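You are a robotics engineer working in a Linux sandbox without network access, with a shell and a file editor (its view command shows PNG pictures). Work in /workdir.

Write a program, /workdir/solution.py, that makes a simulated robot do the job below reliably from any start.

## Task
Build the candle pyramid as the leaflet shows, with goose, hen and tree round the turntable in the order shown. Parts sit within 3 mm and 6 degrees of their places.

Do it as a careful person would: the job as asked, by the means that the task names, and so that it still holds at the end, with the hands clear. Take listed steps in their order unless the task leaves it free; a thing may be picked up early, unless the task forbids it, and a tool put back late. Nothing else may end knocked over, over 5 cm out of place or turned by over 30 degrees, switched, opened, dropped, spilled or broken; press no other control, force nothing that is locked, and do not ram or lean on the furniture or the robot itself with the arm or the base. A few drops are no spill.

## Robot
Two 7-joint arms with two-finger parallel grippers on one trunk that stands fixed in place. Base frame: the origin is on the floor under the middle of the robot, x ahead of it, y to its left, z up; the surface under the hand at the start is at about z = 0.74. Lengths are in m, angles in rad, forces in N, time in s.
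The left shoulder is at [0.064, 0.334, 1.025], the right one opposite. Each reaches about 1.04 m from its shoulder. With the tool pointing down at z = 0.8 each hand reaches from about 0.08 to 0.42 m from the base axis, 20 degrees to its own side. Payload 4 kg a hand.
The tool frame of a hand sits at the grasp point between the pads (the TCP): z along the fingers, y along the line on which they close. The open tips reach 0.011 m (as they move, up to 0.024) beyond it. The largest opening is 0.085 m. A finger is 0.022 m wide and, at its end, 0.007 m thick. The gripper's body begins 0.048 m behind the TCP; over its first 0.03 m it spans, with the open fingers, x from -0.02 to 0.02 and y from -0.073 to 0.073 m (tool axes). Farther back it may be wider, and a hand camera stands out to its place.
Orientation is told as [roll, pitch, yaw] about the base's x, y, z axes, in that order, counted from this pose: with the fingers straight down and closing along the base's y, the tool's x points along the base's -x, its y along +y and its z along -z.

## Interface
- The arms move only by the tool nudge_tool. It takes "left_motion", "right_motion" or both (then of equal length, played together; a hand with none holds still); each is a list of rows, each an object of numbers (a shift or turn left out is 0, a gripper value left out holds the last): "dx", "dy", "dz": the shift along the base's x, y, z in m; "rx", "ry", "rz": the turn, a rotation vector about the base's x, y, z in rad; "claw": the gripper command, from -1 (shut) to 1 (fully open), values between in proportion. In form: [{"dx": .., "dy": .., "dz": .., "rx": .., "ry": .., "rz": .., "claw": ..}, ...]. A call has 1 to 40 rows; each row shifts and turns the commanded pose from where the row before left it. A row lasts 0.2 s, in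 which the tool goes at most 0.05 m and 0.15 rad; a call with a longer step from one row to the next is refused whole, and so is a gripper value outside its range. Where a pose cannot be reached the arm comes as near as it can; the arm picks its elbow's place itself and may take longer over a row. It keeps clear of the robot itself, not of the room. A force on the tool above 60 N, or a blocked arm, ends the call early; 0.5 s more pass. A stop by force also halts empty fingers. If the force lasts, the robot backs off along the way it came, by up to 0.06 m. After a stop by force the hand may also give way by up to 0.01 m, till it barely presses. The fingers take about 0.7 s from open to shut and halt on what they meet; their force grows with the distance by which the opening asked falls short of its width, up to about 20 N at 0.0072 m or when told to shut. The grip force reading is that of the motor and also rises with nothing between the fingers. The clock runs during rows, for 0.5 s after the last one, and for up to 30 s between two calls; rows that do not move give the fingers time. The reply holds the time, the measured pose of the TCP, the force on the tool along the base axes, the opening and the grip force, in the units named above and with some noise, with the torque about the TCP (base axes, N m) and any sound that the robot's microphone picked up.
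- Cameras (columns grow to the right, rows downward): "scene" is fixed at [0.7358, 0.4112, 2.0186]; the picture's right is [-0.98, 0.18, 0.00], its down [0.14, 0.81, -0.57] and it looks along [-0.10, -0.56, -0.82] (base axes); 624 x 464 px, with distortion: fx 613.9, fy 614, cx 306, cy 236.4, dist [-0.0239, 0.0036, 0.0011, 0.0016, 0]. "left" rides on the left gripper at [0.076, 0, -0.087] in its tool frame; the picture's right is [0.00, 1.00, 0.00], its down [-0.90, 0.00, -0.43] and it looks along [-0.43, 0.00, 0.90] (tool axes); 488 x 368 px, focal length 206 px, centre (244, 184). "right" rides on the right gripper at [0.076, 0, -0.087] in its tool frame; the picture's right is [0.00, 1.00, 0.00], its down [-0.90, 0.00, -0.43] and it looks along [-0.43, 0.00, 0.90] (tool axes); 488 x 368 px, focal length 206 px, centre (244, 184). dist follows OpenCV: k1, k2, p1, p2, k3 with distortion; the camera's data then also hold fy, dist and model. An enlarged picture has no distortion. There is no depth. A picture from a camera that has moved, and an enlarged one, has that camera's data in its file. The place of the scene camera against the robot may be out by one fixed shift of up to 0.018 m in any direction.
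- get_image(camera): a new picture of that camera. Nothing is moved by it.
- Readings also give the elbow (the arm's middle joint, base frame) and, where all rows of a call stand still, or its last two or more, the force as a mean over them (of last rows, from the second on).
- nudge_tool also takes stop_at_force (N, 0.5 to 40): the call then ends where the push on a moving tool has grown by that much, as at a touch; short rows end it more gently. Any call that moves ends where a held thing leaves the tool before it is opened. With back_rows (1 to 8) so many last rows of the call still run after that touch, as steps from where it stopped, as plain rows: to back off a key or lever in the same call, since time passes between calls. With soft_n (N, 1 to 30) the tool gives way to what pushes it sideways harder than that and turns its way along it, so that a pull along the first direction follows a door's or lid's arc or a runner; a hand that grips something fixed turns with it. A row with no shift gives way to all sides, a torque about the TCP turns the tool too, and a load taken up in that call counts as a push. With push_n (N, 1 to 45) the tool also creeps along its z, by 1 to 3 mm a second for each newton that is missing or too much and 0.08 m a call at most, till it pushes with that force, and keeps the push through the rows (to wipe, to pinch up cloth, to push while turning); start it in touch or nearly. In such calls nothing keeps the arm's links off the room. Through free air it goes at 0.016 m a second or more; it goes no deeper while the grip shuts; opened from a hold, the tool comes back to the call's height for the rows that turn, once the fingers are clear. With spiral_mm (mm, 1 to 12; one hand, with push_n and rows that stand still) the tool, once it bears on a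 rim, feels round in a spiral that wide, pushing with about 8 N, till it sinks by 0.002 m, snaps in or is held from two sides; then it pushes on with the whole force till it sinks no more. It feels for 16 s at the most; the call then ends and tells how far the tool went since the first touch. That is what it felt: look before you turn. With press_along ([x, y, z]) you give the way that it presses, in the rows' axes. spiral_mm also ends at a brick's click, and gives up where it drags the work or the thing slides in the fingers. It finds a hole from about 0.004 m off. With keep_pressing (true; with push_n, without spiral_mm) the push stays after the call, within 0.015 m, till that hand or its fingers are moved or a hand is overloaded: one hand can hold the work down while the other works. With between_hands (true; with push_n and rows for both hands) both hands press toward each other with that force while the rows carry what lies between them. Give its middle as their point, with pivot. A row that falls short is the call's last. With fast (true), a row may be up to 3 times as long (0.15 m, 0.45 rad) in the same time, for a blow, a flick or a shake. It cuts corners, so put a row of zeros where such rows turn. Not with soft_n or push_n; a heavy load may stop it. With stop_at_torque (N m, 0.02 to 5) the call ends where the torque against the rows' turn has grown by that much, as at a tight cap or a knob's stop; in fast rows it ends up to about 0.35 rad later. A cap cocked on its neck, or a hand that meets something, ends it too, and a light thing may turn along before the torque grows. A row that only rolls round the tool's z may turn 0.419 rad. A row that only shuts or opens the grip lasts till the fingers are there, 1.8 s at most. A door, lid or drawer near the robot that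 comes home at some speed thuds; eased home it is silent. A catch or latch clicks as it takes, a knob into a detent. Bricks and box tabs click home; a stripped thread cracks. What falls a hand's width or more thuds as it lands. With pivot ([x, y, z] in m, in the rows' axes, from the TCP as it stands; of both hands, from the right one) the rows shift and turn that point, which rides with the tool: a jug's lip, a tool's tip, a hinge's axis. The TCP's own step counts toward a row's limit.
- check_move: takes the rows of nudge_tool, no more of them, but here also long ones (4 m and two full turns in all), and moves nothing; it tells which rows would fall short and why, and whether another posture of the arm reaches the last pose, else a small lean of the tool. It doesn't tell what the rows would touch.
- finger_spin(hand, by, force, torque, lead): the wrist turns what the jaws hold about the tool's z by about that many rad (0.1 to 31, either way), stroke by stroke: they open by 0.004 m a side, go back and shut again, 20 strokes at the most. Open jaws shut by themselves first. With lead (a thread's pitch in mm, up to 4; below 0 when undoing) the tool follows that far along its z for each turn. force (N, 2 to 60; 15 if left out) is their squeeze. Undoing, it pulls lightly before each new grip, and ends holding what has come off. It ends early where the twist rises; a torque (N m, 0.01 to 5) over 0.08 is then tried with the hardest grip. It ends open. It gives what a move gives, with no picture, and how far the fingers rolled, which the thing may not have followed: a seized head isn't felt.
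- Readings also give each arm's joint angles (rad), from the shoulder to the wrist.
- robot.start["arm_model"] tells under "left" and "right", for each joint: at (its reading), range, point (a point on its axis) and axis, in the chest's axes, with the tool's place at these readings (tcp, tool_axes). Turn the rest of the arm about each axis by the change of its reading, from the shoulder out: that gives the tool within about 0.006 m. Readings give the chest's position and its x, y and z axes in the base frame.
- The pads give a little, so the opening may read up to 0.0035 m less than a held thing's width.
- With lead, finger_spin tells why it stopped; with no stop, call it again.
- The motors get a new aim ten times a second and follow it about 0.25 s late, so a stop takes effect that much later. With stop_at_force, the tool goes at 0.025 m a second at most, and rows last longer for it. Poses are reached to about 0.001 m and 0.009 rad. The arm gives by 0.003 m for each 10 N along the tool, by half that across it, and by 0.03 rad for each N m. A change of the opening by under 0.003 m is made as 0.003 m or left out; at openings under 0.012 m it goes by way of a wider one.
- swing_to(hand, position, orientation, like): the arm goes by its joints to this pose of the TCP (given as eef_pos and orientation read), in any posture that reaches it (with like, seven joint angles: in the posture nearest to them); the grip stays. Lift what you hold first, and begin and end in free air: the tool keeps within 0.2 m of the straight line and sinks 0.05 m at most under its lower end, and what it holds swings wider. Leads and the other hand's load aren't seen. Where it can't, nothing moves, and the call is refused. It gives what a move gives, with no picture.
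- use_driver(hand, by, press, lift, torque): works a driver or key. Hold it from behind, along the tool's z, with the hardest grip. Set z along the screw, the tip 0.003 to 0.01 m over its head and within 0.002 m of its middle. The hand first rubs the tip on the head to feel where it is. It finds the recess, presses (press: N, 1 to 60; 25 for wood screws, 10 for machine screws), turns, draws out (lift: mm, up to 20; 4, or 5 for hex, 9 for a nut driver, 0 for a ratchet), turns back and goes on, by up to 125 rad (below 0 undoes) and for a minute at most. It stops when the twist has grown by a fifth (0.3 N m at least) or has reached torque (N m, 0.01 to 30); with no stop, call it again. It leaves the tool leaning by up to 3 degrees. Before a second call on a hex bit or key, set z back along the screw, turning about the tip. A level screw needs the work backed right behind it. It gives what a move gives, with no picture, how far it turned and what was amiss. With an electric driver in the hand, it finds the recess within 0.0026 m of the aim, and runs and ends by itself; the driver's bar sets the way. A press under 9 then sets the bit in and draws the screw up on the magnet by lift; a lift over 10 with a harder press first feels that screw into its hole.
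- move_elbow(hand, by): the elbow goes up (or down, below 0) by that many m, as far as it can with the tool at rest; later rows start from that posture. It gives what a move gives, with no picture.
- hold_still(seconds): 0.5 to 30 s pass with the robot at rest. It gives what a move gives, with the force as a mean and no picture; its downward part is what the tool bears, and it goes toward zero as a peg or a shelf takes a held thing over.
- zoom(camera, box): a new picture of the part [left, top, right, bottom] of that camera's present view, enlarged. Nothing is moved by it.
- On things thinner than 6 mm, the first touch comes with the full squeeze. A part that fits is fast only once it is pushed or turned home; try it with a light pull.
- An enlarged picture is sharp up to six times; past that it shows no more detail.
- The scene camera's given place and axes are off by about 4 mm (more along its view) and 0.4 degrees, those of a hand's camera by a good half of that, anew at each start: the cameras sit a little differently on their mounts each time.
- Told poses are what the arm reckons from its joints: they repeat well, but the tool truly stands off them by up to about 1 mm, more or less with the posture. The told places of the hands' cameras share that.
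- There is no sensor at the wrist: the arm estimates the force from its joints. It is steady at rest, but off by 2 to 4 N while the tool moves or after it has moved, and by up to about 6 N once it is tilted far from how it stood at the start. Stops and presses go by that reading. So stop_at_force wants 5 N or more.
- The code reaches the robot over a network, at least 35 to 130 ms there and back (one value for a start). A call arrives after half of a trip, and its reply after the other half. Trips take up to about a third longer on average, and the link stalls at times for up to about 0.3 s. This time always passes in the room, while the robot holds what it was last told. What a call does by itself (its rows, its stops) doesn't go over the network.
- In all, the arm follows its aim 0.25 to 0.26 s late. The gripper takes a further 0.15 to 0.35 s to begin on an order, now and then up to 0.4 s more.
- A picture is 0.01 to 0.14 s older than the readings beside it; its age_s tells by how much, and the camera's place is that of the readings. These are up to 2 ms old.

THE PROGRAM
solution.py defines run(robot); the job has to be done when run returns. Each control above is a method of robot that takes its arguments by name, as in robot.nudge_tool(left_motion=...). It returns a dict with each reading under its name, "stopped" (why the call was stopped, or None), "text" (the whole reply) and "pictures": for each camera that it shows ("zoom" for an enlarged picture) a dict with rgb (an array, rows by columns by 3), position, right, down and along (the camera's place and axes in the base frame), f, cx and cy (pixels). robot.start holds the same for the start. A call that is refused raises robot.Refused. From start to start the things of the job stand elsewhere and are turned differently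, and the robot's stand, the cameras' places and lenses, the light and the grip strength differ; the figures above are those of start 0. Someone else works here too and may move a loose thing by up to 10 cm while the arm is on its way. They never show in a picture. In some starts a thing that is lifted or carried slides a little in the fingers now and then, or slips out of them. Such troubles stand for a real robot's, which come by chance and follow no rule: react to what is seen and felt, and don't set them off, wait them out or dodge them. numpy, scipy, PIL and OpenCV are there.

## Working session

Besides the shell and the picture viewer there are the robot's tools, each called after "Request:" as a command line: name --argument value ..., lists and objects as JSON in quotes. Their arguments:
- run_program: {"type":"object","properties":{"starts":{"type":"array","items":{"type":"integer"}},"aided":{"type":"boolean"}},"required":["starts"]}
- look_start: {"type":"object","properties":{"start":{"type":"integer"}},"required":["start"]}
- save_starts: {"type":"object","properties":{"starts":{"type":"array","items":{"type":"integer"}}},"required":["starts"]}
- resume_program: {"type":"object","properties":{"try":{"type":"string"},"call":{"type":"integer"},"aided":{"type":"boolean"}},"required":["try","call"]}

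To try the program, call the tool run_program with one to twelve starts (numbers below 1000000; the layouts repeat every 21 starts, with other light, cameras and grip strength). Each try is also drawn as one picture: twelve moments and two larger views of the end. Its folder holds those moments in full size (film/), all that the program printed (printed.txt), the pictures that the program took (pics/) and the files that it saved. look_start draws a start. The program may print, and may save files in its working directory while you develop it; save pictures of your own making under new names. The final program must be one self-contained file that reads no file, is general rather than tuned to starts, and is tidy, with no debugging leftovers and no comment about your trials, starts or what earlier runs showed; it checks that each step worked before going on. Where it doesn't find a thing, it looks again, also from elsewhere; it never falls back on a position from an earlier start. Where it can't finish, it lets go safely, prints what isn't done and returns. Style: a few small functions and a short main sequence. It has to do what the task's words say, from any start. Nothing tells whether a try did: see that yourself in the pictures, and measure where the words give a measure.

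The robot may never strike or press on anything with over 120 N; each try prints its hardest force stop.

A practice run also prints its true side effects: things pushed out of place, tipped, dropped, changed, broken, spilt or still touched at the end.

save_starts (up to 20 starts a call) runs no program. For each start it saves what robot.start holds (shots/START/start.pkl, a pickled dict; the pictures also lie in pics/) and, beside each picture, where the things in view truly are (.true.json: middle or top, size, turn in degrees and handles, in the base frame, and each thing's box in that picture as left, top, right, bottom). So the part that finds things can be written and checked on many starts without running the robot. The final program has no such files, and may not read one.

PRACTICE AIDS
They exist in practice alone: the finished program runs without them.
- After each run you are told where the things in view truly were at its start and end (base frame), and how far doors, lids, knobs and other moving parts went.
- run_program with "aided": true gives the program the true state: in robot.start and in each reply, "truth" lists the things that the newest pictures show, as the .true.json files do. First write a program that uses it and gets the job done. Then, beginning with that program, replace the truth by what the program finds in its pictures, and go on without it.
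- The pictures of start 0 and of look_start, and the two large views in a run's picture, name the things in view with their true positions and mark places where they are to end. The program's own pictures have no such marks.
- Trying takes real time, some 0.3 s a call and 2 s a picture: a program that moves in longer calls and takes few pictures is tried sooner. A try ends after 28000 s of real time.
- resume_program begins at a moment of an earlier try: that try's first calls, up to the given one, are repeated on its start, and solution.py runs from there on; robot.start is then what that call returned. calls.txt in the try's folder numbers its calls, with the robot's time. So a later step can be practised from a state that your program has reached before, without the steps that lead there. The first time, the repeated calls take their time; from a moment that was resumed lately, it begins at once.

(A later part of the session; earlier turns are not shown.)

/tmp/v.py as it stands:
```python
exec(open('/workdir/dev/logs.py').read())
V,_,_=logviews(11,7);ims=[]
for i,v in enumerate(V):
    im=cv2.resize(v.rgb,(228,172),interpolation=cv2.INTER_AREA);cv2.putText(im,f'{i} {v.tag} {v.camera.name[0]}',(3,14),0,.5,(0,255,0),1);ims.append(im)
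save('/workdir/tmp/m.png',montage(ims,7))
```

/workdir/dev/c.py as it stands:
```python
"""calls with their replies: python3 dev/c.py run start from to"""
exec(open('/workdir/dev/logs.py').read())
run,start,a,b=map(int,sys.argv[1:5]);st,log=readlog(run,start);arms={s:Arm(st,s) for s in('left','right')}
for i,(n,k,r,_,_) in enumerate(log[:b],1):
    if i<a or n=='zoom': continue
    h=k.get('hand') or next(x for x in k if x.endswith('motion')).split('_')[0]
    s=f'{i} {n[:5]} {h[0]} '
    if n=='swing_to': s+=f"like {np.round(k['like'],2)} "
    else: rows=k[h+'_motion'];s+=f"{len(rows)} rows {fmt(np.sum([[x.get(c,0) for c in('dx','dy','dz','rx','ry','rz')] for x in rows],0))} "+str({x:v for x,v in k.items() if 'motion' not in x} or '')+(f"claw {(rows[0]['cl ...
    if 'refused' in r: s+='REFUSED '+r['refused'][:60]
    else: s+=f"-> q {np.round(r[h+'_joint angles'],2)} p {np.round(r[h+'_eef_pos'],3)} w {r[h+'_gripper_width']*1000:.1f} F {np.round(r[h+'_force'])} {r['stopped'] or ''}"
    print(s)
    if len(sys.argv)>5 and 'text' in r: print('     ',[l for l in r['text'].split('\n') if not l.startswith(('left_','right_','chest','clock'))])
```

```bash
cd /workdir && cat src/i_grasp.py
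```

```text
# ---------------------------------------------------------------- ways to hold the parts

def holds(point, width, tilts, cost=0.0, bites=(10,), across=Y, up=Z):
    """Grasps at a point of a part: they close along across and come from up, tilted about across.

    The bite is how far the finger tips reach past the point. Rows are tool pose, width and cost.
    """
    rows = []
    for tilt, side, bite in itertools.product(tilts, (1, -1), bites):
        y, z = side * unit(across), -pose(turn=unit(across) * tilt * DEG)[:3, :3] @ unit(up)
        tool = pose(np.multiply(point, MM) - z * (finger_tip(width * MM) - bite * MM),
                    axes=np.array([np.cross(y, z), y, z]).T)
        rows.append((tool, width * MM, cost + 0.06 * max(0, 7 - bite)))
    return rows


def nips(point, width, tilts, cost=0.0, depth=8, across=Y, up=Z):
    """Like holds, for a flat piece with this point on its top: the pads' lowest corner goes so deep down its sides."""
    rows, up = [], unit(up)
    pad = grid(np.linspace(-11, 11, 23) * MM, [0], finger_tip(width * MM) - np.arange(30) * MM)
    for tool, *rest in holds(point, width, tilts, cost, (7,), across, up):
        offsets = apply(tool, pad) - np.multiply(point, MM)
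        top = (offsets @ up).min() + depth * MM
        patch = offsets[offsets @ up < top].mean(0)
        rows.append((pose((patch @ up - top) * up - patch) @ tool, *rest))
    return rows


def rolled(degrees):
    """Closing line and way in of a grasp that is rolled about the part's x."""
    R = pose(turn=X * degrees * DEG)[:3, :3]
    return dict(across=R @ Y, up=R @ Z)


def tilts(low, high):
    return range(low, high + 1, 15)


def bird_holds():
    rows = holds((0, 0, 3), 22, tilts(90, 180), 1.5, (4,), X, Z) + holds((0, 0, 3), 22, tilts(-180, -90), 1.5, (4,), X, Z)
    for roll in (0, 12, -12, 22, -22, 32, -32, 45, -45, 65, -65, 90, -90):
        girth = np.hypot(16.8 * np.cos(roll * DEG), 17.8 * np.sin(roll * DEG))
        for x in (-1, -7):
            rows += holds((x, 0, 21), girth, tilts(-60, 60), 0.008 * abs(roll) - 0.03 * x, (6,), **rolled(roll))
    return rows


def vane_holds():
    rows = nips((14, 0, 0), 10.2, tilts(-45, 0), 1, up=-Z)
    rows += nips((14, 0, 10.5), 10.2, tilts(-60, 60), 0, 7.8) + nips((19, 0, 10.5), 10.2, tilts(-60, 60), 0.1, 7)
    for roll, x in itertools.product((90, -90), (17.5, 20)):
        rows += nips((x, -5.1 * np.sign(roll), 5.25), 10.5, tilts(-60, 60), 0.6, **rolled(roll))
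    for point, up in (((0, -4.6, -13.5), (0, -0.9, 0.44)), ((0, -3.9, -13.5), -Y), ((0, 3.9, -13.5), Y)):
        rows += nips(point, 7.8, tilts(-60, 60), 0.8, 6.5, X, up)
    rows += holds((0, 0, -14), 7.8, tilts(90, 270), 1, (6,))
    for x, cost in ((55, 1.4), (88, 1.8)):
        rows += holds((x, 0, 5), 2.5, range(0, 360, 20), cost, (8,), **rolled(BLADE_ROLL + 90))
    return rows


def awkward_vane_holds():
    """Shallow, far-out and cornerwise grasps, good enough to fetch a vane from where no other will do."""
    rows = []
    for roll, askew in itertools.product(range(0, 360, 90), (0, 32, 45, 58)):
        way, width = rolled(roll + askew), 8.35 * (np.cos(askew * DEG) + np.sin(askew * DEG)) + 2
        flat = [(1, 7, 2), (7, 5.5, 2), (14, 5, 2), (21, 5.5, 2)]
        cornerwise = [(x, width / 2 + past, 5.5 - 0.3 * past + 0.02 * abs(askew - 45)) for x in (11, 17) for past in (6.5, 8.5)]
        for x, depth, cost in cornerwise if askew else flat:
            rows += nips(way["up"] * width / 2 + (x, 0, 5.25), width, tilts(-60, 60), cost, depth, **way)
    for angle, side, z in itertools.product(range(0, 360, 15), (-7, 7), (-10, -14)):
        aside = pose(turn=X * angle * DEG)[:3, 1]
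        rows += holds(z * Z + side * aside, 7.8, [angle], 2.5, (3.5,), X)
    return rows


def yoke_holds():
    rows = []
    for y, cost in ((34, 0), (44, 0.2)):
        rows += nips((0, y, 12), 18, tilts(-75, 75), cost, 9, X) + nips((0, y, 0), 18, tilts(-75, 75), cost, 9, X, -Z)
    for across in polar(1, range(-75, 76, 15)):
        rows += nips((0, SOCKET_CIRCLE, 12), 29.8, tilts(-60, 60), 1, 9, across)
    return rows


def grasp_rows(kind):
    """A kind's grasps, and how many times a turn about its z repeats them."""
    if kind == "turntable":
        return sum((holds((0, 0, z), 8, tilts(0, 135), c) for z, c in ((70, 0), (105, 0.1), (148, 0.3))), []), 24
    if kind == "column":
        return (holds((0, 0, 64), 15.4, tilts(45, 135)) + holds((0, 0, 114.7), 19, tilts(0, 120), 0.3)
                + holds((0, 0, 14.5), 19, tilts(60, 180), 1)), 24
    if kind == "candle":
        return sum((holds((0, 0, z), 14, tilts(0, 180), c) for z, c in ((14, 0.5), (42, 0), (61, 0.1))), []), 24
    if kind == "yoke":
        return yoke_holds(), 3
    if kind == "hub":
        knob = holds((0, 0, 42), 15.8, tilts(0, 105), 0, (6, 11)) + nips((0, 0, 47.5), 15.8, tilts(0, 75), 1, 6.3)
        return knob + holds((0, 0, 17), 62, tilts(0, 180), 0.6, (7,)), 24
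    if kind == "tree":
        crown = [holds((0, 0, 37), 26.8, tilts(0, 105), 0.008 * abs(r), (7,), **rolled(r)) for r in (0, 25, -25)]
        return sum(crown, []) + holds((0, 0, 3), 22, tilts(90, 180), 1.5, (4,)), 24
    if kind == "vane":
        return vane_holds(), 1
    return bird_holds(), 1


@functools.cache
def grasps_of(kind, awkward=False):
    """Tool poses in the part's frame, widths and costs of the grasps that suit it, and their symmetry."""
    rows, repeats = grasp_rows(kind)
    rows += awkward_vane_holds() if awkward and kind == "vane" else []
    skin = SHAPES[kind].skin[:, :3]
    space = Space(-1, [skin])

    def suits(tool, width, _):
        local, tip = apply(inv(tool), skin), finger_tip(width)
        between = (abs(local - (tip - 0.019) * Z) < [0.011, width / 2 + GRIP_PLAY, 0.019]).all(1)
        points, radii = hand_points(whole_mm(width + GRIP_PLAY))
        return (between.any() and abs(local[between, 1]).max() < width / 2 + 0.7 * MM
                and space.clearance(apply(backed(tool), points), radii).min() > GRIP_ROOM)

    tools, widths, costs = map(np.array, zip(*[row for row in rows if suits(*row)]))
    return tools, widths, costs, yawed(np.arange(repeats) * 2 * np.pi / repeats)


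def backed(tool, shares=(0, 0.15, 0.35, 0.65, 1)):
    return tool @ pose(np.outer(shares, -STAND_OFF * Z))


class Access:
    """What it costs an arm to get at tool poses (a row of them for each grasp) and to lift from there.

    The costs start out hopeful; settle checks the best pose of one row in full.
    """

    def __init__(self, arm, space, tools, widths, lift, costs=0.0, rooms=GRIP_ROOM):
        self.arm, self.space, self.tools, self.widths, self.lift = arm, space, tools, widths, lift
        self.cost, self.posture, self.rooms = np.full(tools.shape[:2], np.inf), {}, np.broadcast_to(rooms, len(tools))
        free = norm(tools[..., :3, 3] - arm.lengths[2] * tools[..., :3, 2] - arm.shoulder) < arm.lengths[:2].sum()
        free[free] = space.clearance(apply(tools[free], WRIST_BALLS[:, :3]), WRIST_BALLS[:, 3], 0.004) > 0.003
        for k in np.nonzero(free.any(1))[0]:
            points, radii = (v[::23] for v in hand_points(whole_mm(widths[k] + GRIP_PLAY)))
            free[k, free[k]] = space.clearance(apply(tools[k, free[k]], points), radii, 0.003) > self.rooms[k]
        if free.any():
            self.cost[free] = self.postures(tools[free])[1].min(1)
        self.cost += costs

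    def postures(self, tools):
        q, cost = self.arm.postures(tools)
        return q, cost + 0.12 * abs(q - self.arm.q).max(-1)

    def settle(self, k):
        """Check the best pose of row k; returns whether that had been done before."""
        m = self.cost[k].argmin()
        if (k, m) in self.posture:
            return True
        tool, (points, radii) = self.tools[k, m], hand_points(whole_mm(self.widths[k] + GRIP_PLAY))
        way = np.vstack([backed(tool), pose(np.outer((0.15, 0.4, 0.7, 1), self.lift)) @ tool])
        caught = self.space.between_fingers(tool, self.widths[k], 0.7 * self.rooms[k])
        room = 0 if caught else self.space.clearance(apply(way, points), radii, 0.01).min()
        (q,), (cost,) = self.postures(tool[None])
        for j in np.argsort(cost)[:3] if room > self.rooms[k] else ():
            postures, ok = self.arm.follow(q[j], way[[0, 4, 8]])
            balls = self.arm.balls(postures)[:2]
            if (np.isfinite(cost[j]) and ok.all() and self.space.clearance(*balls).min() > 0.006
                    and self.arm.mount_room(*balls).min() > TRAVEL_ROOM):
                self.cost[k, m] += cost[j] - cost.min() + 60 * (0.01 - room) + np.maximum(0.3 - postures[:, 3], 0).sum()
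                self.posture[k, m] = postures
                return False
        self.cost[k, m] = np.inf
        return False

    def cheapest(self):
        """The row with the cheapest pose that holds up when checked in full, or None."""
        while np.isfinite(self.cost).any():
            if self.settle(k := self.cost.min(1).argmin()):
                return k
        return None

    def best(self, k):
        """Index, tool pose and postures (at the part, backed off, lifted) of row k's best pose."""
        m = self.cost[k].argmin()
        return m, self.tools[k, m], self.posture[k, m]


class Choice:
    """The cheapest of several Accesses, grasp by grasp."""

    def __init__(self, options):
        self.options, self.cost = options, np.stack([option.cost.min(1) for option in options], 1)

    def settle(self, k):
        option = self.options[n := self.cost[k].argmin()]
        done, self.cost[k, n] = option.settle(k), option.cost[k].min()
        return done

    def best(self, k):
        return (n := self.cost[k].argmin()), *self.options[n].best(k)


class Holding:
    """Stands in for an Access where the part is in the hand already, by the last of the grasps."""

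    def __init__(self, count):
        self.cost = np.where(np.arange(count) == count - 1, 0, np.inf)[:, None]

    def settle(self, _):
        return True


class Exchange:
    """What it costs to pass a part from each grasp to each other one, checked in full as it is asked for."""

    def __init__(self, tools, widths, turns):
        self.tools, self.widths, self.turns, self.checked = tools, widths, turns, {}
        self.takers = turns @ tools[:, None]
        balls = np.vstack([WRIST_BALLS[[0, 2, 4]], [[0, 0, -0.07, 0.03], [0, 0, -0.02, 0.02], [0, 0, 0.012, 0.011]]])
        places = apply(self.takers, balls[:, :3])
        self.cost = np.empty((len(tools),) + self.takers.shape[:2])
        for k, tool in enumerate(tools):
            room = (norm(places[:, :, None] - apply(tool, balls[:, :3])[:, None]) - balls[:, 3] - balls[:, 3:]).min((2, 3))
            facing = self.takers[..., :3, 2] @ tool[:3, 2]
            self.cost[k] = np.where((room > 0) & (facing < 0.4), 0.4 * (1 + facing) + 25 * np.maximum(0.03 - room, 0), np.inf)

    def settle(self, k, j):
        m = self.cost[k, j].argmin()
        if (k, j, m) in self.checked:
            return True
        (giver, _), (taker, radii) = (hand_points(whole_mm(self.widths[i] + GRIP_PLAY)) for i in (k, j))
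        wrist = (WRIST_BALLS[:, None, :3] + WRIST_BALLS[:, 3, None, None] * BALL[:100]).reshape(-1, 3)
        space = Space(-1, [apply(backed(self.tools[k], (0, 0.4, 1)), np.vstack([giver, wrist])).reshape(-1, 3)])
        way = backed(self.takers[j, m], (0, 0.4, 1))
        room = min(space.clearance(apply(way, taker), radii).min(),
                   space.clearance(apply(way, WRIST_BALLS[:, :3]), WRIST_BALLS[:, 3]).min())
        self.cost[k, j, m] += 30 * (0.03 - room) if room > HANDS_ROOM else np.inf
        self.checked[k, j, m] = True
        return False


def cheapest_chain(first, last, costs, exchange, passes):
    """The grasps, one after the other, that take a part from first to last with so many passes; and their cost."""
    for _ in range(2500):
        totals, steps = [first.cost.min(1) + costs], exchange.cost.min(2) + costs if passes else None
        for _ in range(passes):
            totals.append((totals[-1][:, None] + steps).min(0))
        end = totals[-1] + last.cost.min(1)
        chain = [end.argmin()]
        if np.isinf(end[chain[0]]):
            break
        for total in totals[-2::-1]:
            chain.insert(0, (total + steps[:, chain[0]]).argmin())
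        if first.settle(chain[0]) and last.settle(chain[-1]) and all(map(exchange.settle, chain, chain[1:]) if passes else ()):
            return end.min(), chain
    return np.inf, None
```

```bash
cd /workdir && export OPENBLAS_NUM_THREADS=1; cat dev/v.py | head -30; python3 dev/n.py 21 40 755 783 | cut -c1-150;  python3 dev/c.py 21 40 776 797 | cut -c1-200; python3 dev/v.py 21 40 781,782,784,785,790,791,793,794 hub,vane
```

```text
"""overlay of believed things on the views of a note: python3 dev/v.py run start call[,call] kinds [word]"""
exec(open('/workdir/dev/logs.py').read())
run,start=sys.argv[1:3];V,arms,st=logviews(run,start);N=pickle.load(open(rundir(run,start)+'/notes.pkl','rb'));ims=[]
for call in sys.argv[3].split(','):
    n=[n for n in N if n['line'].split()[0]==call and n['views'] and (len(sys.argv)<6 or sys.argv[5] in n['line'])][-1];print(n['line'])
    last=[m for m in N if m['line'].split()[0]==call][-1]
    W=[Thing(k,T) for k,T in last['things']]
    for i in n['views'][:int(os.environ.get('N',3)) if (os:=__import__('os')) else 3]:
        v=V[i];v.camera.fix=last['fix'][v.camera.name]
        im=draw(v,[t for t in W if t.kind in sys.argv[4].split(',')],488/v.size[0],W,f'{call} {v.camera.name}')
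        ims.append(cv2.resize(im,(488,368)))
while len(ims)%3: ims.append(ims[0]*0)
cv2.imwrite('/workdir/tmp/v.png',np.vstack([np.hstack(ims[i:i+3]) for i in range(0,len(ims),3)])[...,::-1])
760 locate vane(0.84) v317,318,319 0 [0.8 -1.0 0.6 | 1.6 3.0 -3.9]
763 closed None 0.0029 0.0025
766 plan vane 0.3279 left [197] [0.0025] 0
768 refused
769 refused
771 refused
774 refused
778 locate hub(0.77) v320,321 1 [0.8 0.3 0.1 | 0.7 -1.3 2.7]
778 locate vane(0.82) v320,321 0 [0.5 -0.3 0.2 | -0.5 0.1 0.2]
778 measure vane(0.82) hub(0.76) v320,321 [0.5 0.1 0.1 | 0.4 -0.2 -0.7]
778 plan vane 0.01383 left [197] [0.0025] 0
782 locate hub(0.78) v322,323 0 [-0.0 0.1 0.1 | -0.0 -0.0 -0.1]
782 locate vane(0.81) v322,323 0 [0.4 -0.7 0.0 | -0.0 0.3 0.2]
782 measure vane(0.85) hub(0.78) v322,323 [0.2 -0.2 -0.1 | -0.0 -0.0 -0.0]
776 swing l like [-0.11  0.97  0.01  1.   -1.17  1.3   0.3 ] -> q [-0.11  0.97  0.03  1.   -1.18  1.31  0.3 ] p [0.756 0.136 1.   ] w 2.9 F [ 2. -4. -1.] 
779 swing l like [-0.12  0.91  0.04  1.03 -1.19  1.28  0.35] -> q [-0.12  0.91  0.02  1.03 -1.19  1.27  0.36] p [0.761 0.149 1.028] w 2.9 F [-0. -3.  1.] 
780 swing l like [-0.11  0.92  0.01  1.08 -1.17  1.23  0.34] -> q [-0.1   0.91  0.02  1.09 -1.18  1.24  0.35] p [0.753 0.138 1.003] w 2.9 F [ 0. -1.  0.] 
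783 nudge l 4 rows [0.4 -0.6 -18.5 | 0.2 -0.5 0.1] {'stop_at_force': 8}-> q [-0.11  0.94  0.01  1.09 -1.19  1.23  0.37] p [0.754 0.137 0.99 ] w 2.9 F [ 1. -2.  6.] 
786 nudge l 5 rows [3.8 -2.0 -8.4 | -0.3 4.8 -0.4] {'stop_at_force': 8}-> q [-0.1   0.98  0.03  1.   -1.16  1.29  0.25] p [0.758 0.135 0.982] w 2.9 F [ 0. -2.  8.] 
789 nudge l 3 rows [2.4 -2.0 -4.1 | 1.1 2.3 -0.3] {'stop_at_force': 8}-> q [-0.08  1.01  0.05  0.93 -1.13  1.32  0.17] p [0.76  0.132 0.979] w 2.9 F [ 1. -2.  8.] 
792 nudge l 17 rows [-1.3 -2.9 -29.4 | 0.8 0.1 -0.8] {'stop_at_force': 6}-> q [-0.07  1.03  0.05  0.92 -1.11  1.31  0.18] p [0.76  0.13  0.963] w 2.9 F [ 1. -3.  4.] stopped in row 16 (left hand): the
795 nudge l 2 rows [1.6 0.4 14.9 | 0.0 0.0 0.0] -> q [-0.07  1.01  0.05  0.92 -1.11  1.31  0.18] p [0.761 0.131 0.974] w 2.4 F [ 1. -2. -0.] 
796 swing l like [-0.25  0.84  0.24  0.93 -0.99  1.33  0.28] -> q [-0.25  0.84  0.23  0.92 -0.98  1.33  0.28] p [0.771 0.357 1.034] w 2.4 F [ 1. -4. -0.] 
797 swing l like [-0.5   1.01  0.46  0.79 -0.89  1.04  0.48] -> q [-0.51  1.01  0.44  0.78 -0.87  1.03  0.47] p [0.76  0.731 0.938] w 2.4 F [-0. -4. -1.] Traceback (most recent call last):
  File "/workdir/dev/v.py", line 5, in <module>
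    n=[n for n in N if n['line'].split()[0]==call and n['views'] and (len(sys.argv)<6 or sys.argv[5] in n['line'])][-1];print(n['line'])
      ~~~~~~~~~~~~~~~~~~~~~~~~~~~~~~~~~~~~~~~~~~~~~~~~~~~~~~~~~~~~~~~~~~~~~~~~~~~~~~~~~~~~~~~~~~~~~~~~~~~~~~~~~~~~~^^^^
IndexError: list index out of range
```

View /workdir/tmp/v.png

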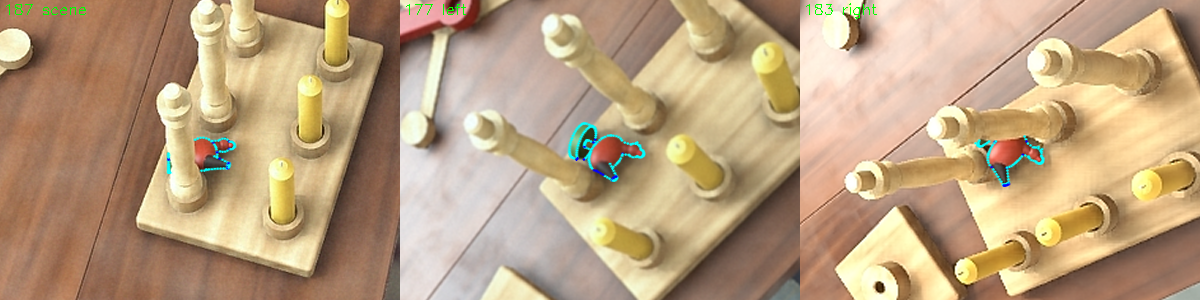

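```bash
cd /workdir && export OPENBLAS_NUM_THREADS=1; python3 dev/v.py 21 40 782,785,791,794 hub 2>&1 | tail -3
```

```text
785 t=1236 c=473 measure vane(0.83) hub(0.75) v324,325 [-0.7 -0.0 0.1 | -0.0 0.6 0.8]
791 t=1240 c=474 measure vane(0.82) hub(0.76) v328,329 [0.2 -0.3 -0.0 | 0.2 0.1 0.1]
794 t=1245 c=480 measure vane(0.52) hub(0.16) v330,331 [-0.3 -0.2 -0.1 | 0.3 0.2 -0.4]
```

View /workdir/tmp/v.png

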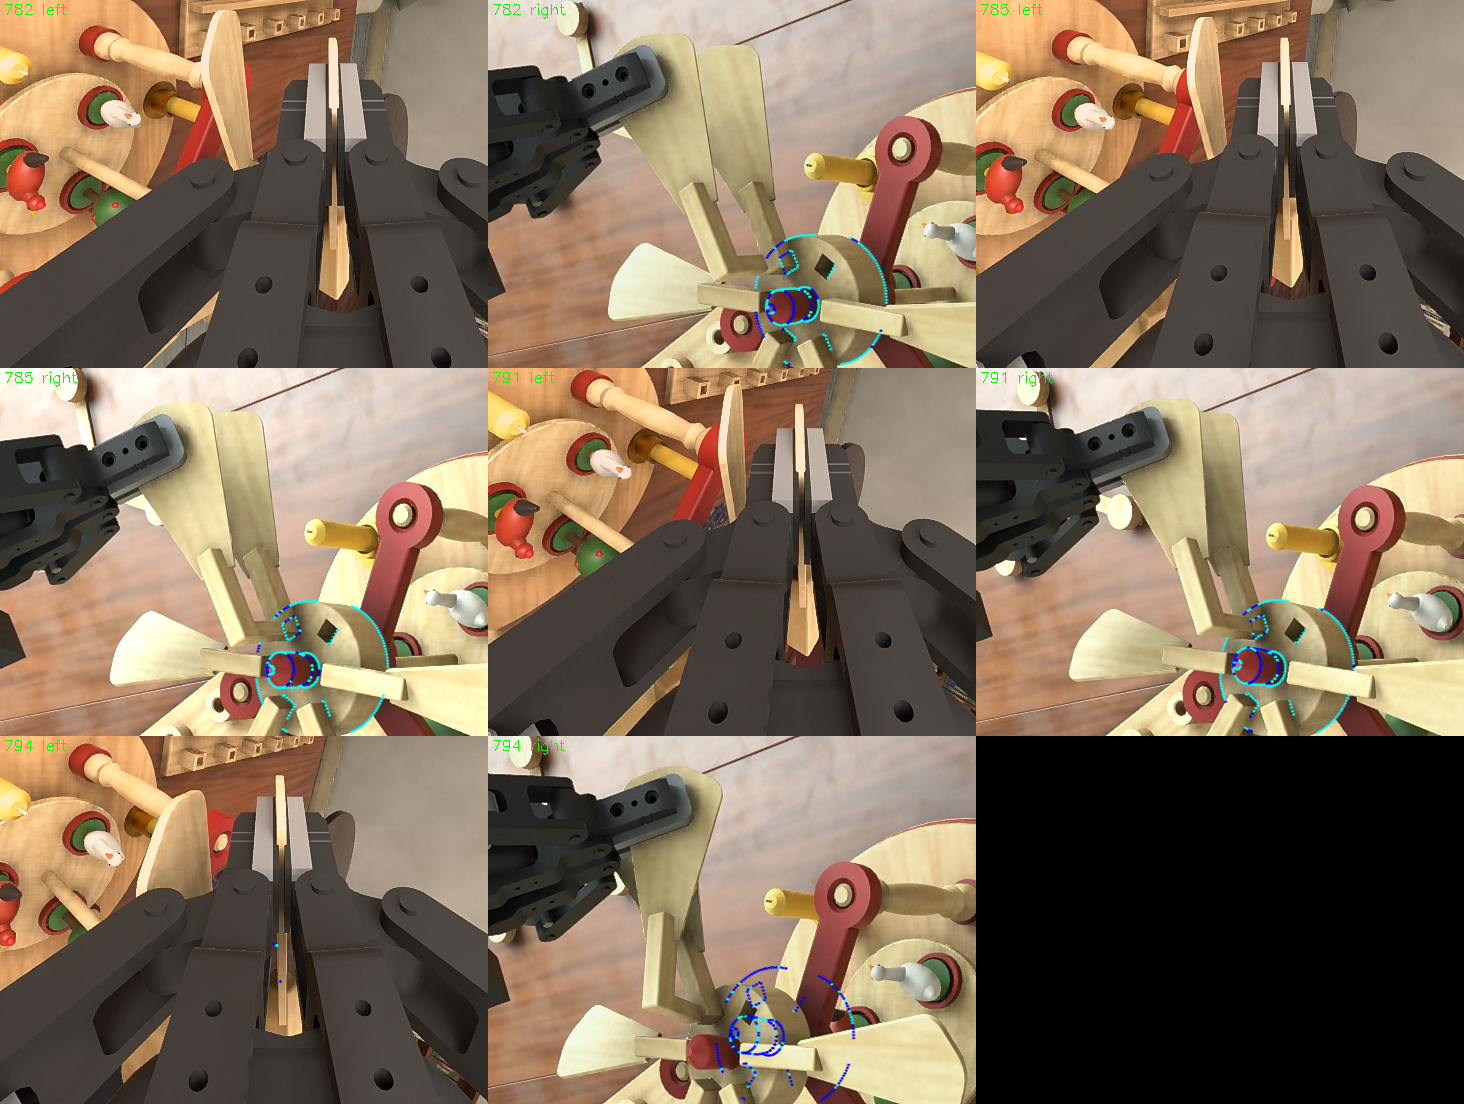

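```bash
cd /workdir && export OPENBLAS_NUM_THREADS=1; grep -nE "plan (vane|hub)|spin|spun|closed|down" runs/021_start40/notes.txt | awk -F: '{print $2}' | awk '$1>480' | cut -c1-130; grep -cE "spun" runs/0{19,20,21}*/notes.txt
```

```text
489 t=764 c=387 down False [-0.4 -0.0 0.1 | 0.2 0.0 -0.0]
497 t=768 c=390 plan vane 0.7529 right [11] [0.0102] 0
505 t=786 c=391 closed None 0.0099 0.0102
506 t=788 c=391 plan vane 0.3975 right [197] [0.0102] 0
518 t=805 c=394 down False [0.3 0.3 -0.1 | -0.0 -0.1 -0.1]
527 t=809 c=402 plan vane 5.45 right [88 160] [0.0078 0.0025] 0
535 t=835 c=406 closed None 0.0079 0.0078
536 t=837 c=407 plan vane 4.041 right [197 160] [0.0078 0.0025] 0
551 t=861 c=409 closed None 0.0024 0.0025
554 t=864 c=409 plan vane 0.1669 left [197] [0.0025] 0
564 t=878 c=411 down False [-0.1 0.6 0.5 | 0.1 0.2 0.1]
573 t=882 c=418 plan vane 5.568 right [37 177] [0.0105 0.0025] 0
579 t=898 c=418 closed None 0.0108 0.0105
580 t=900 c=418 plan vane 4.534 right [197 177] [0.0105 0.0025] 0
590 t=916 c=421 plan vane 4.449 right [197 149] [0.0105 0.0025] 0
600 t=930 c=421 closed None 0.0024 0.0025
603 t=934 c=422 plan vane 0.1418 left [197] [0.0025] 0
617 t=967 c=429 down False [0.6 -0.3 0.1 | -0.0 0.0 0.2]
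626 t=971 c=436 plan vane 5.778 right [39 180] [0.0105 0.0025] 0
633 t=988 c=437 closed None 0.0112 0.0105
634 t=990 c=437 plan vane 4.715 right [197 180] [0.0105 0.0025] 0
646 t=1021 c=442 closed None 0.0024 0.0025
649 t=1024 c=442 plan vane 0.2677 left [197] [0.0025] 0
661 t=1046 c=447 down False [-1.0 0.8 -0.4 | -0.1 -0.3 -0.1]
670 t=1051 c=452 plan vane 5.61 left [93 156] [0.0078 0.0025] 0
678 t=1067 c=452 closed None 0.0079 0.0078
679 t=1069 c=453 plan vane 4.527 left [197 156] [0.0078 0.0025] 0
686 t=1082 c=454 plan vane 4.243 left [197 154] [0.0078 0.0025] 0
692 t=1092 c=456 plan vane 4.303 left [197 154] [0.0078 0.0025] 0
700 t=1106 c=457 plan vane 4.241 left [197 156] [0.0078 0.0025] 0
709 t=1120 c=459 closed None 0.0024 0.0025
712 t=1123 c=459 plan vane 0.0797 right [197] [0.0025] 0
722 t=1136 c=461 down False [0.1 -0.8 -0.6 | -0.1 -0.1 0.3]
731 t=1141 c=464 plan vane 7.239 right [58 183] [0.0105 0.0025] 73.86
736 t=1157 c=466 closed None 0.0156 0.0158
742 t=1166 c=466 spin hub(0.74) v313,314 [0.0 0.0 0.0 | -0.4 6.0 73.4]
742 t=1166 c=467 plan vane 102.5 any None [0.0102] 0
750 t=1181 c=468 closed None 0.0112 0.01035
751 t=1183 c=468 plan vane 5.487 right [197 183] [0.0103 0.0025] 0
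763 t=1206 c=469 closed None 0.0029 0.0025
766 t=1209 c=469 plan vane 0.3279 left [197] [0.0025] 0
778 t=1230 c=472 plan vane 0.01383 left [197] [0.0025] 0
792 t=1245 c=474 down True [0.1 -0.0 13.0 | 0.2 0.0 0.2]
810 t=1272 c=481 spun turntable(0.71) 34 1.176
810 t=1272 c=483 plan vane 4.002 left [197 29] [0.0025 0.0102] 0
816 t=1287 c=485 plan vane 7.464 left [197 122 29] [0.0025 0.0078 0.0102] 0
827 t=1347 c=523 plan vane 7.551 left [197 122 31] [0.0025 0.0078 0.0102] 0
837 t=1362 c=523 closed None 0.0079 0.0078
840 t=1366 c=524 plan vane 3.879 right [197 30] [0.0078 0.0102] 0
856 t=1399 c=526 closed None 0.0099 0.0102
859 t=1402 c=526 plan vane 0.2853 left [197] [0.0102] 0
869 t=1420 c=532 down False [-0.5 -0.4 0.1 | -0.3 -0.0 0.1]
runs/019_start31/notes.txt:0
runs/019_start53/notes.txt:0
runs/019_start56/notes.txt:0
runs/020_start27/notes.txt:1
runs/020_start28/notes.txt:0
runs/020_start29/notes.txt:0
runs/021_start30/notes.txt:0
runs/021_start33/notes.txt:1
runs/021_start34/notes.txt:0
runs/021_start38/notes.txt:1
runs/021_start39/notes.txt:0
runs/021_start40/notes.txt:1
```

```bash
cd /workdir && sed -n 192,260p src/l_survey.py; sed -n 285,305p src/f_find.py
```

```text
def follow_rotor(rig, rotor, views):
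    """Find the turntable or the hub again after it may have spun by any angle; the one does not take the other along."""
    before, count, worth = rotor.T, ROTORS[rotor.kind], []
    riders, hubs = ([(t, t.T) for t in rig.riders(rotor) if (t.kind in ROTORS) is spins] for spins in (False, True))
    follow_spin(rig, rotor, views, anyhow=bool(riders))
    poses = [before, *rotor.T @ yawed(np.arange(count) * 2 * np.pi / count)]
    if riders and rotor.kind == "turntable":
        turns = about(before, np.arange(-180, 180, 2) * DEG)
        colours = Evidence(views, [t for t in rig.things if t.kind in ("yoke", "column")], rig.table)
        poses.append(turns[sum(colours.score(t.kind, turns @ T) for t, T in riders).argmax()] @ before)
    for T in poses:
        rig.place(rotor, T)
        worth.append(sum(likeness(rig, thing, views) for thing in [rotor] + [t for t, _ in riders]))
    rig.note("riders", rotor, worth, gap(before, np.array(poses))[:, 5] / DEG)
    rig.place(rotor, poses[np.argmax(worth - np.minimum(0.6 * abs(gap(before, np.array(poses))[:, 5]), 0.15))])
    for hub, T in hubs:
        rig.place(hub, T)


def recheck(rig, thing, views):
    """Fit a doubted thing to close pictures. If it is in plain sight and they do not show it, it is forgotten."""
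    views, seat, kept = views_of(thing, views), thing.seat, kept_in(rig, thing)
    hidden = sum(match(thing, views, rig.things)) < 0.6
    if not hidden and locate(rig, thing, views, LOOSE if thing.kind in FITS else FLAT) and (seat or thing.match > SURE - 0.04):
        if seat and not within(gap(seat.rest(thing.T), thing.T), 7, 15):
            for rider in rig.riders(thing):
                rig.forget(rider)
            thing.seat = None
    elif thing.kind == "base":
        follow_base(rig, views)
    elif not hidden:
        rig.forget(thing)
    for part in kept:
        if thing not in rig.things or part not in kept_in(rig, thing):
            rig.forget(part)


def puzzling(rig, thing):
    """Whether a loose part had better be found afresh: it has failed again and again, or may be in its seat after all."""
    loose = thing.kind in FITS and not thing.seat
    return loose and (thing.failures > 1 or rig.setbacks > 1 and any(s.grips(thing) for s in free_seats(rig, thing.kind)))


def review(rig):
    """Check that every thing is where it is believed to be: from afar, then closely; look for those that are not."""
    for arm in rig.arms:
        rig.park(arm)
    standing = [t for t in rig.things if t.kind != "leaflet" and all(t is not arm.held for arm in rig.arms)]
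    standing.sort(key=lambda t: STEPS.index(t.kind) if t.kind in STEPS else -1)
    middles = {t: apply(t.T, t.shape.middle[None])[0] for t in standing}
    views = [rig.snap(None, place + 0.2 * BALL) for place in patches(np.array(list(middles.values())), 0.13)]
    rotors = [t for t in standing if t.kind in ROTORS and t.seat]
    for rotor in rotors:
        follow_rotor(rig, rotor, views_of(rotor, views))
    if doubted := [t for t in standing if belied(rig, t, views)]:
        views = inspect(rig, patches(np.array([middles[t] for t in doubted]), 0.14))
    for thing in standing:
        if thing in rig.things and thing in rotors and set([thing] + rig.riders(thing)) & set(doubted):
            follow_rotor(rig, thing, views_of(thing, views))
        if thing in rig.things and thing in doubted:
            recheck(rig, thing, views)
        elif thing in rig.things and puzzling(rig, thing):
            rig.forget(thing)
    rig.note("review", views, missing(rig))
    if rig.leads or set(missing(rig)) & set(STEPS):
        search(rig, views, patches(np.array(rig.leads or [rig.things[0].T[:3, 3]]), 0.12), 0.25)
        tries = tries.reshape(-1, 4, 4)
        lift = evidence.lift(kind, tries) * loose
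        tries[:, 2, 3] -= np.minimum(lift, 0)
        scores = (evidence.score(kind, tries) - 2 * np.clip(lift, 0, 0.03)).reshape(len(poses), -1)
        poses = tries.reshape(len(poses), -1, 4, 4)[every, scores.argmax(1)]
    return poses, scores.max(1)


def edge_votes(view, poses, edges, blur=1.1):
    """How much of a change of colour lies along these edges of a thing in each of its poses."""
    pixels, normals, _ = edge_normals(view, apply(poses, edges[:, :3]), edges[:, 3:6] @ poses[:, :3, :3].transpose(0, 2, 1))
    sides = [sample(view.smooth(blur), pixels + 1.3 * k * blur * normals) for k in (1, -1)]
    change = norm(sides[0] - sides[1])
    return (change / (change + 0.1) * view.shows(pixels)).sum(1)


def shake(thing, views, others, spread):
    """Try random steps of about this spread, then smaller ones, for the pose whose edges lie best on the pictures'."""
    middle = pose(thing.shape.skin[:, :3].mean(0))
    for size in (1, 0.7, 0.5, 0.3):
        outlines = [(view, contour(thing, view, others, 35)) for view in views]
```

```bash
cd /workdir && export OPENBLAS_NUM_THREADS=1; python3 dev/c.py 21 40 735 742 | cut -c1-200; grep -n "def likeness" -A14 src/*.py; N=2 python3 dev/v.py 21 40 729,742,778 hub,vane 2>&1 | tail -3; grep -E "^7[23][0-9] " runs/021_start40/notes.txt | cut -c1-120
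```

```text
735 nudge l 5 rows [8.9 -16.5 -16.2 | 0.0 0.0 0.0] {'stop_at_force': 10}-> q [ 0.02  0.58 -0.02  1.66 -1.16  0.78 -1.34] p [0.649 0.103 0.984] w 25.5 F [ 0. -2.  2.] 
736 nudge l 1 rows [0.0 0.0 0.0 | 0.0 0.0 0.0] claw 0 -> q [ 0.02  0.58 -0.02  1.66 -1.16  0.78 -1.33] p [0.649 0.104 0.984] w 15.6 F [-0. -2.  2.] 
737 nudge l 28 rows [-4.7 -11.0 0.9 | -0.4 6.0 73.6] -> q [ 0.52  0.52 -0.16  1.69 -2.01 -0.67 -1.75] p [0.643 0.092 0.985] w 15.2 F [-3. -0.  2.] 
738 nudge l 1 rows [0.0 0.0 0.0 | 0.0 0.0 0.0] claw 26 -> q [ 0.52  0.52 -0.16  1.69 -2.   -0.67 -1.75] p [0.644 0.092 0.984] w 26.0 F [-1. -2. -0.] 
739 nudge l 2 rows [-11.4 -1.8 11.8 | 0.0 0.0 0.0] -> q [ 0.53  0.49 -0.17  1.7  -2.03 -0.7  -1.74] p [0.632 0.09  0.996] w 26.0 F [ 1. -3. -2.] 
740 nudge l 2 rows [-26.6 -4.3 27.5 | 0.0 0.0 0.0] -> q [ 0.55  0.42 -0.2   1.72 -2.08 -0.76 -1.7 ] p [0.605 0.086 1.024] w 26.0 F [ 1. -4. -0.] 
src/l_survey.py:66:def likeness(rig, thing, views):
src/l_survey.py-67-    """How far the pictures bear a thing out: by its edges and, as figures are much alike in those, by its colours."""
src/l_survey.py-68-    colours = Evidence(views, [], rig.table).score(thing.kind, thing.T[None])[0] if thing.kind in FIGURES else 0
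src/l_survey.py-69-    return match(thing, views, rig.things, 0.7 * MM)[0] + min(colours, 0.1)
src/l_survey.py-70-
src/l_survey.py-71-
src/l_survey.py-72-def fill_seats(rig, views):
src/l_survey.py-73-    """Add the missing parts that are seen to sit in their seats."""
src/l_survey.py-74-    for kind in STEPS:
src/l_survey.py-75-        while rig.part and kind in missing(rig) and (seats := free_seats(rig, kind)):
src/l_survey.py-76-            seen = [(judge(kind, [seat.rest(seat.poses()[0])], rig.evidence(views)), seat) for seat in seats]
src/l_survey.py-77-            worth = [likeness(rig, t, views_of(t, views)) * within(seat.error(t.T), 12, 20) for t, seat in seen]
src/l_survey.py-78-            thing, seat = seen[np.argmax(worth)]
src/l_survey.py-79-            rig.note("seat", thing, worth, seat.error(thing.T))
src/l_survey.py-80-            if max(worth) < SURE + 0.05:
    n=[n for n in N if n['line'].split()[0]==call and n['views'] and (len(sys.argv)<6 or sys.argv[5] in n['line'])][-1];print(n['line'])
      ~~~~~~~~~~~~~~~~~~~~~~~~~~~~~~~~~~~~~~~~~~~~~~~~~~~~~~~~~~~~~~~~~~~~~~~~~~~~~~~~~~~~~~~~~~~~~~~~~~~~~~~~~~~~~^^^^
IndexError: list index out of range
721 t=1132 c=460 locate hub(0.82) v304,305,306 0 [0.2 0.1 -0.1 | 0.1 -0.1 0.0]
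721 t=1132 c=461 locate vane(0.88) v304,305,306 0 [-0.0 -0.1 0.5 | -0.1 0.0 -0.2]
721 t=1132 c=461 measure vane(0.88) hub(0.82) v304,305,306 [-0.3 -0.0 0.2 | -0.0 0.1 -0.2]
721 t=1132 c=461 error vane(0.88) [-0.3 -0.3 21.6 | -0.1 -0.2 0.4]
721 t=1132 c=461 aim [-0.3 0.0 22.2 | 0.1 -0.2 -0.0]
722 t=1136 c=461 down False [0.1 -0.8 -0.6 | -0.1 -0.1 0.3]
725 t=1136 c=462 locate hub(0.73) v307,308,309 3 [0.4 0.7 -0.3 | 2.1 -3.3 0.2]
725 t=1136 c=462 locate vane(0.84) v307,308,309 0 [0.0 -0.4 0.2 | 0.1 0.2 0.1]
725 t=1136 c=462 measure vane(0.85) hub(0.76) v307,308,309 [-0.1 0.2 -0.0 | -0.0 -0.1 -0.0]
725 t=1136 c=462 error vane(0.84) [-0.5 0.3 0.9 | -2.2 -3.5 0.3]
731 t=1141 c=463 locate hub(0.74) v310,311,312 2 [0.3 -0.7 -0.0 | -2.6 0.3 -0.9]
731 t=1141 c=463 locate vane(0.85) v310,311,312 0 [0.0 -0.2 0.1 | -0.3 0.3 0.4]
731 t=1141 c=463 measure vane(0.85) hub(0.77) v310,311,312 [-0.0 -0.1 0.0 | -0.2 0.0 0.1]
731 t=1141 c=463 error vane(0.85) [0.7 -0.0 1.1 | -0.0 3.1 0.5]
731 t=1141 c=464 plan vane 7.239 right [58 183] [0.0105 0.0025] 73.86
736 t=1157 c=466 closed None 0.0156 0.0158
```

```bash
cd /workdir && export OPENBLAS_NUM_THREADS=1; N=3 python3 dev/v.py 21 40 731,742,778 hub,vane 2>&1 | tail -3
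```

```text
731 t=1141 c=463 measure vane(0.85) hub(0.77) v310,311,312 [-0.0 -0.1 0.0 | -0.2 0.0 0.1]
742 t=1166 c=466 spin hub(0.74) v313,314 [0.0 0.0 0.0 | -0.4 6.0 73.4]
778 t=1230 c=471 measure vane(0.82) hub(0.76) v320,321 [0.5 0.1 0.1 | 0.4 -0.2 -0.7]
```

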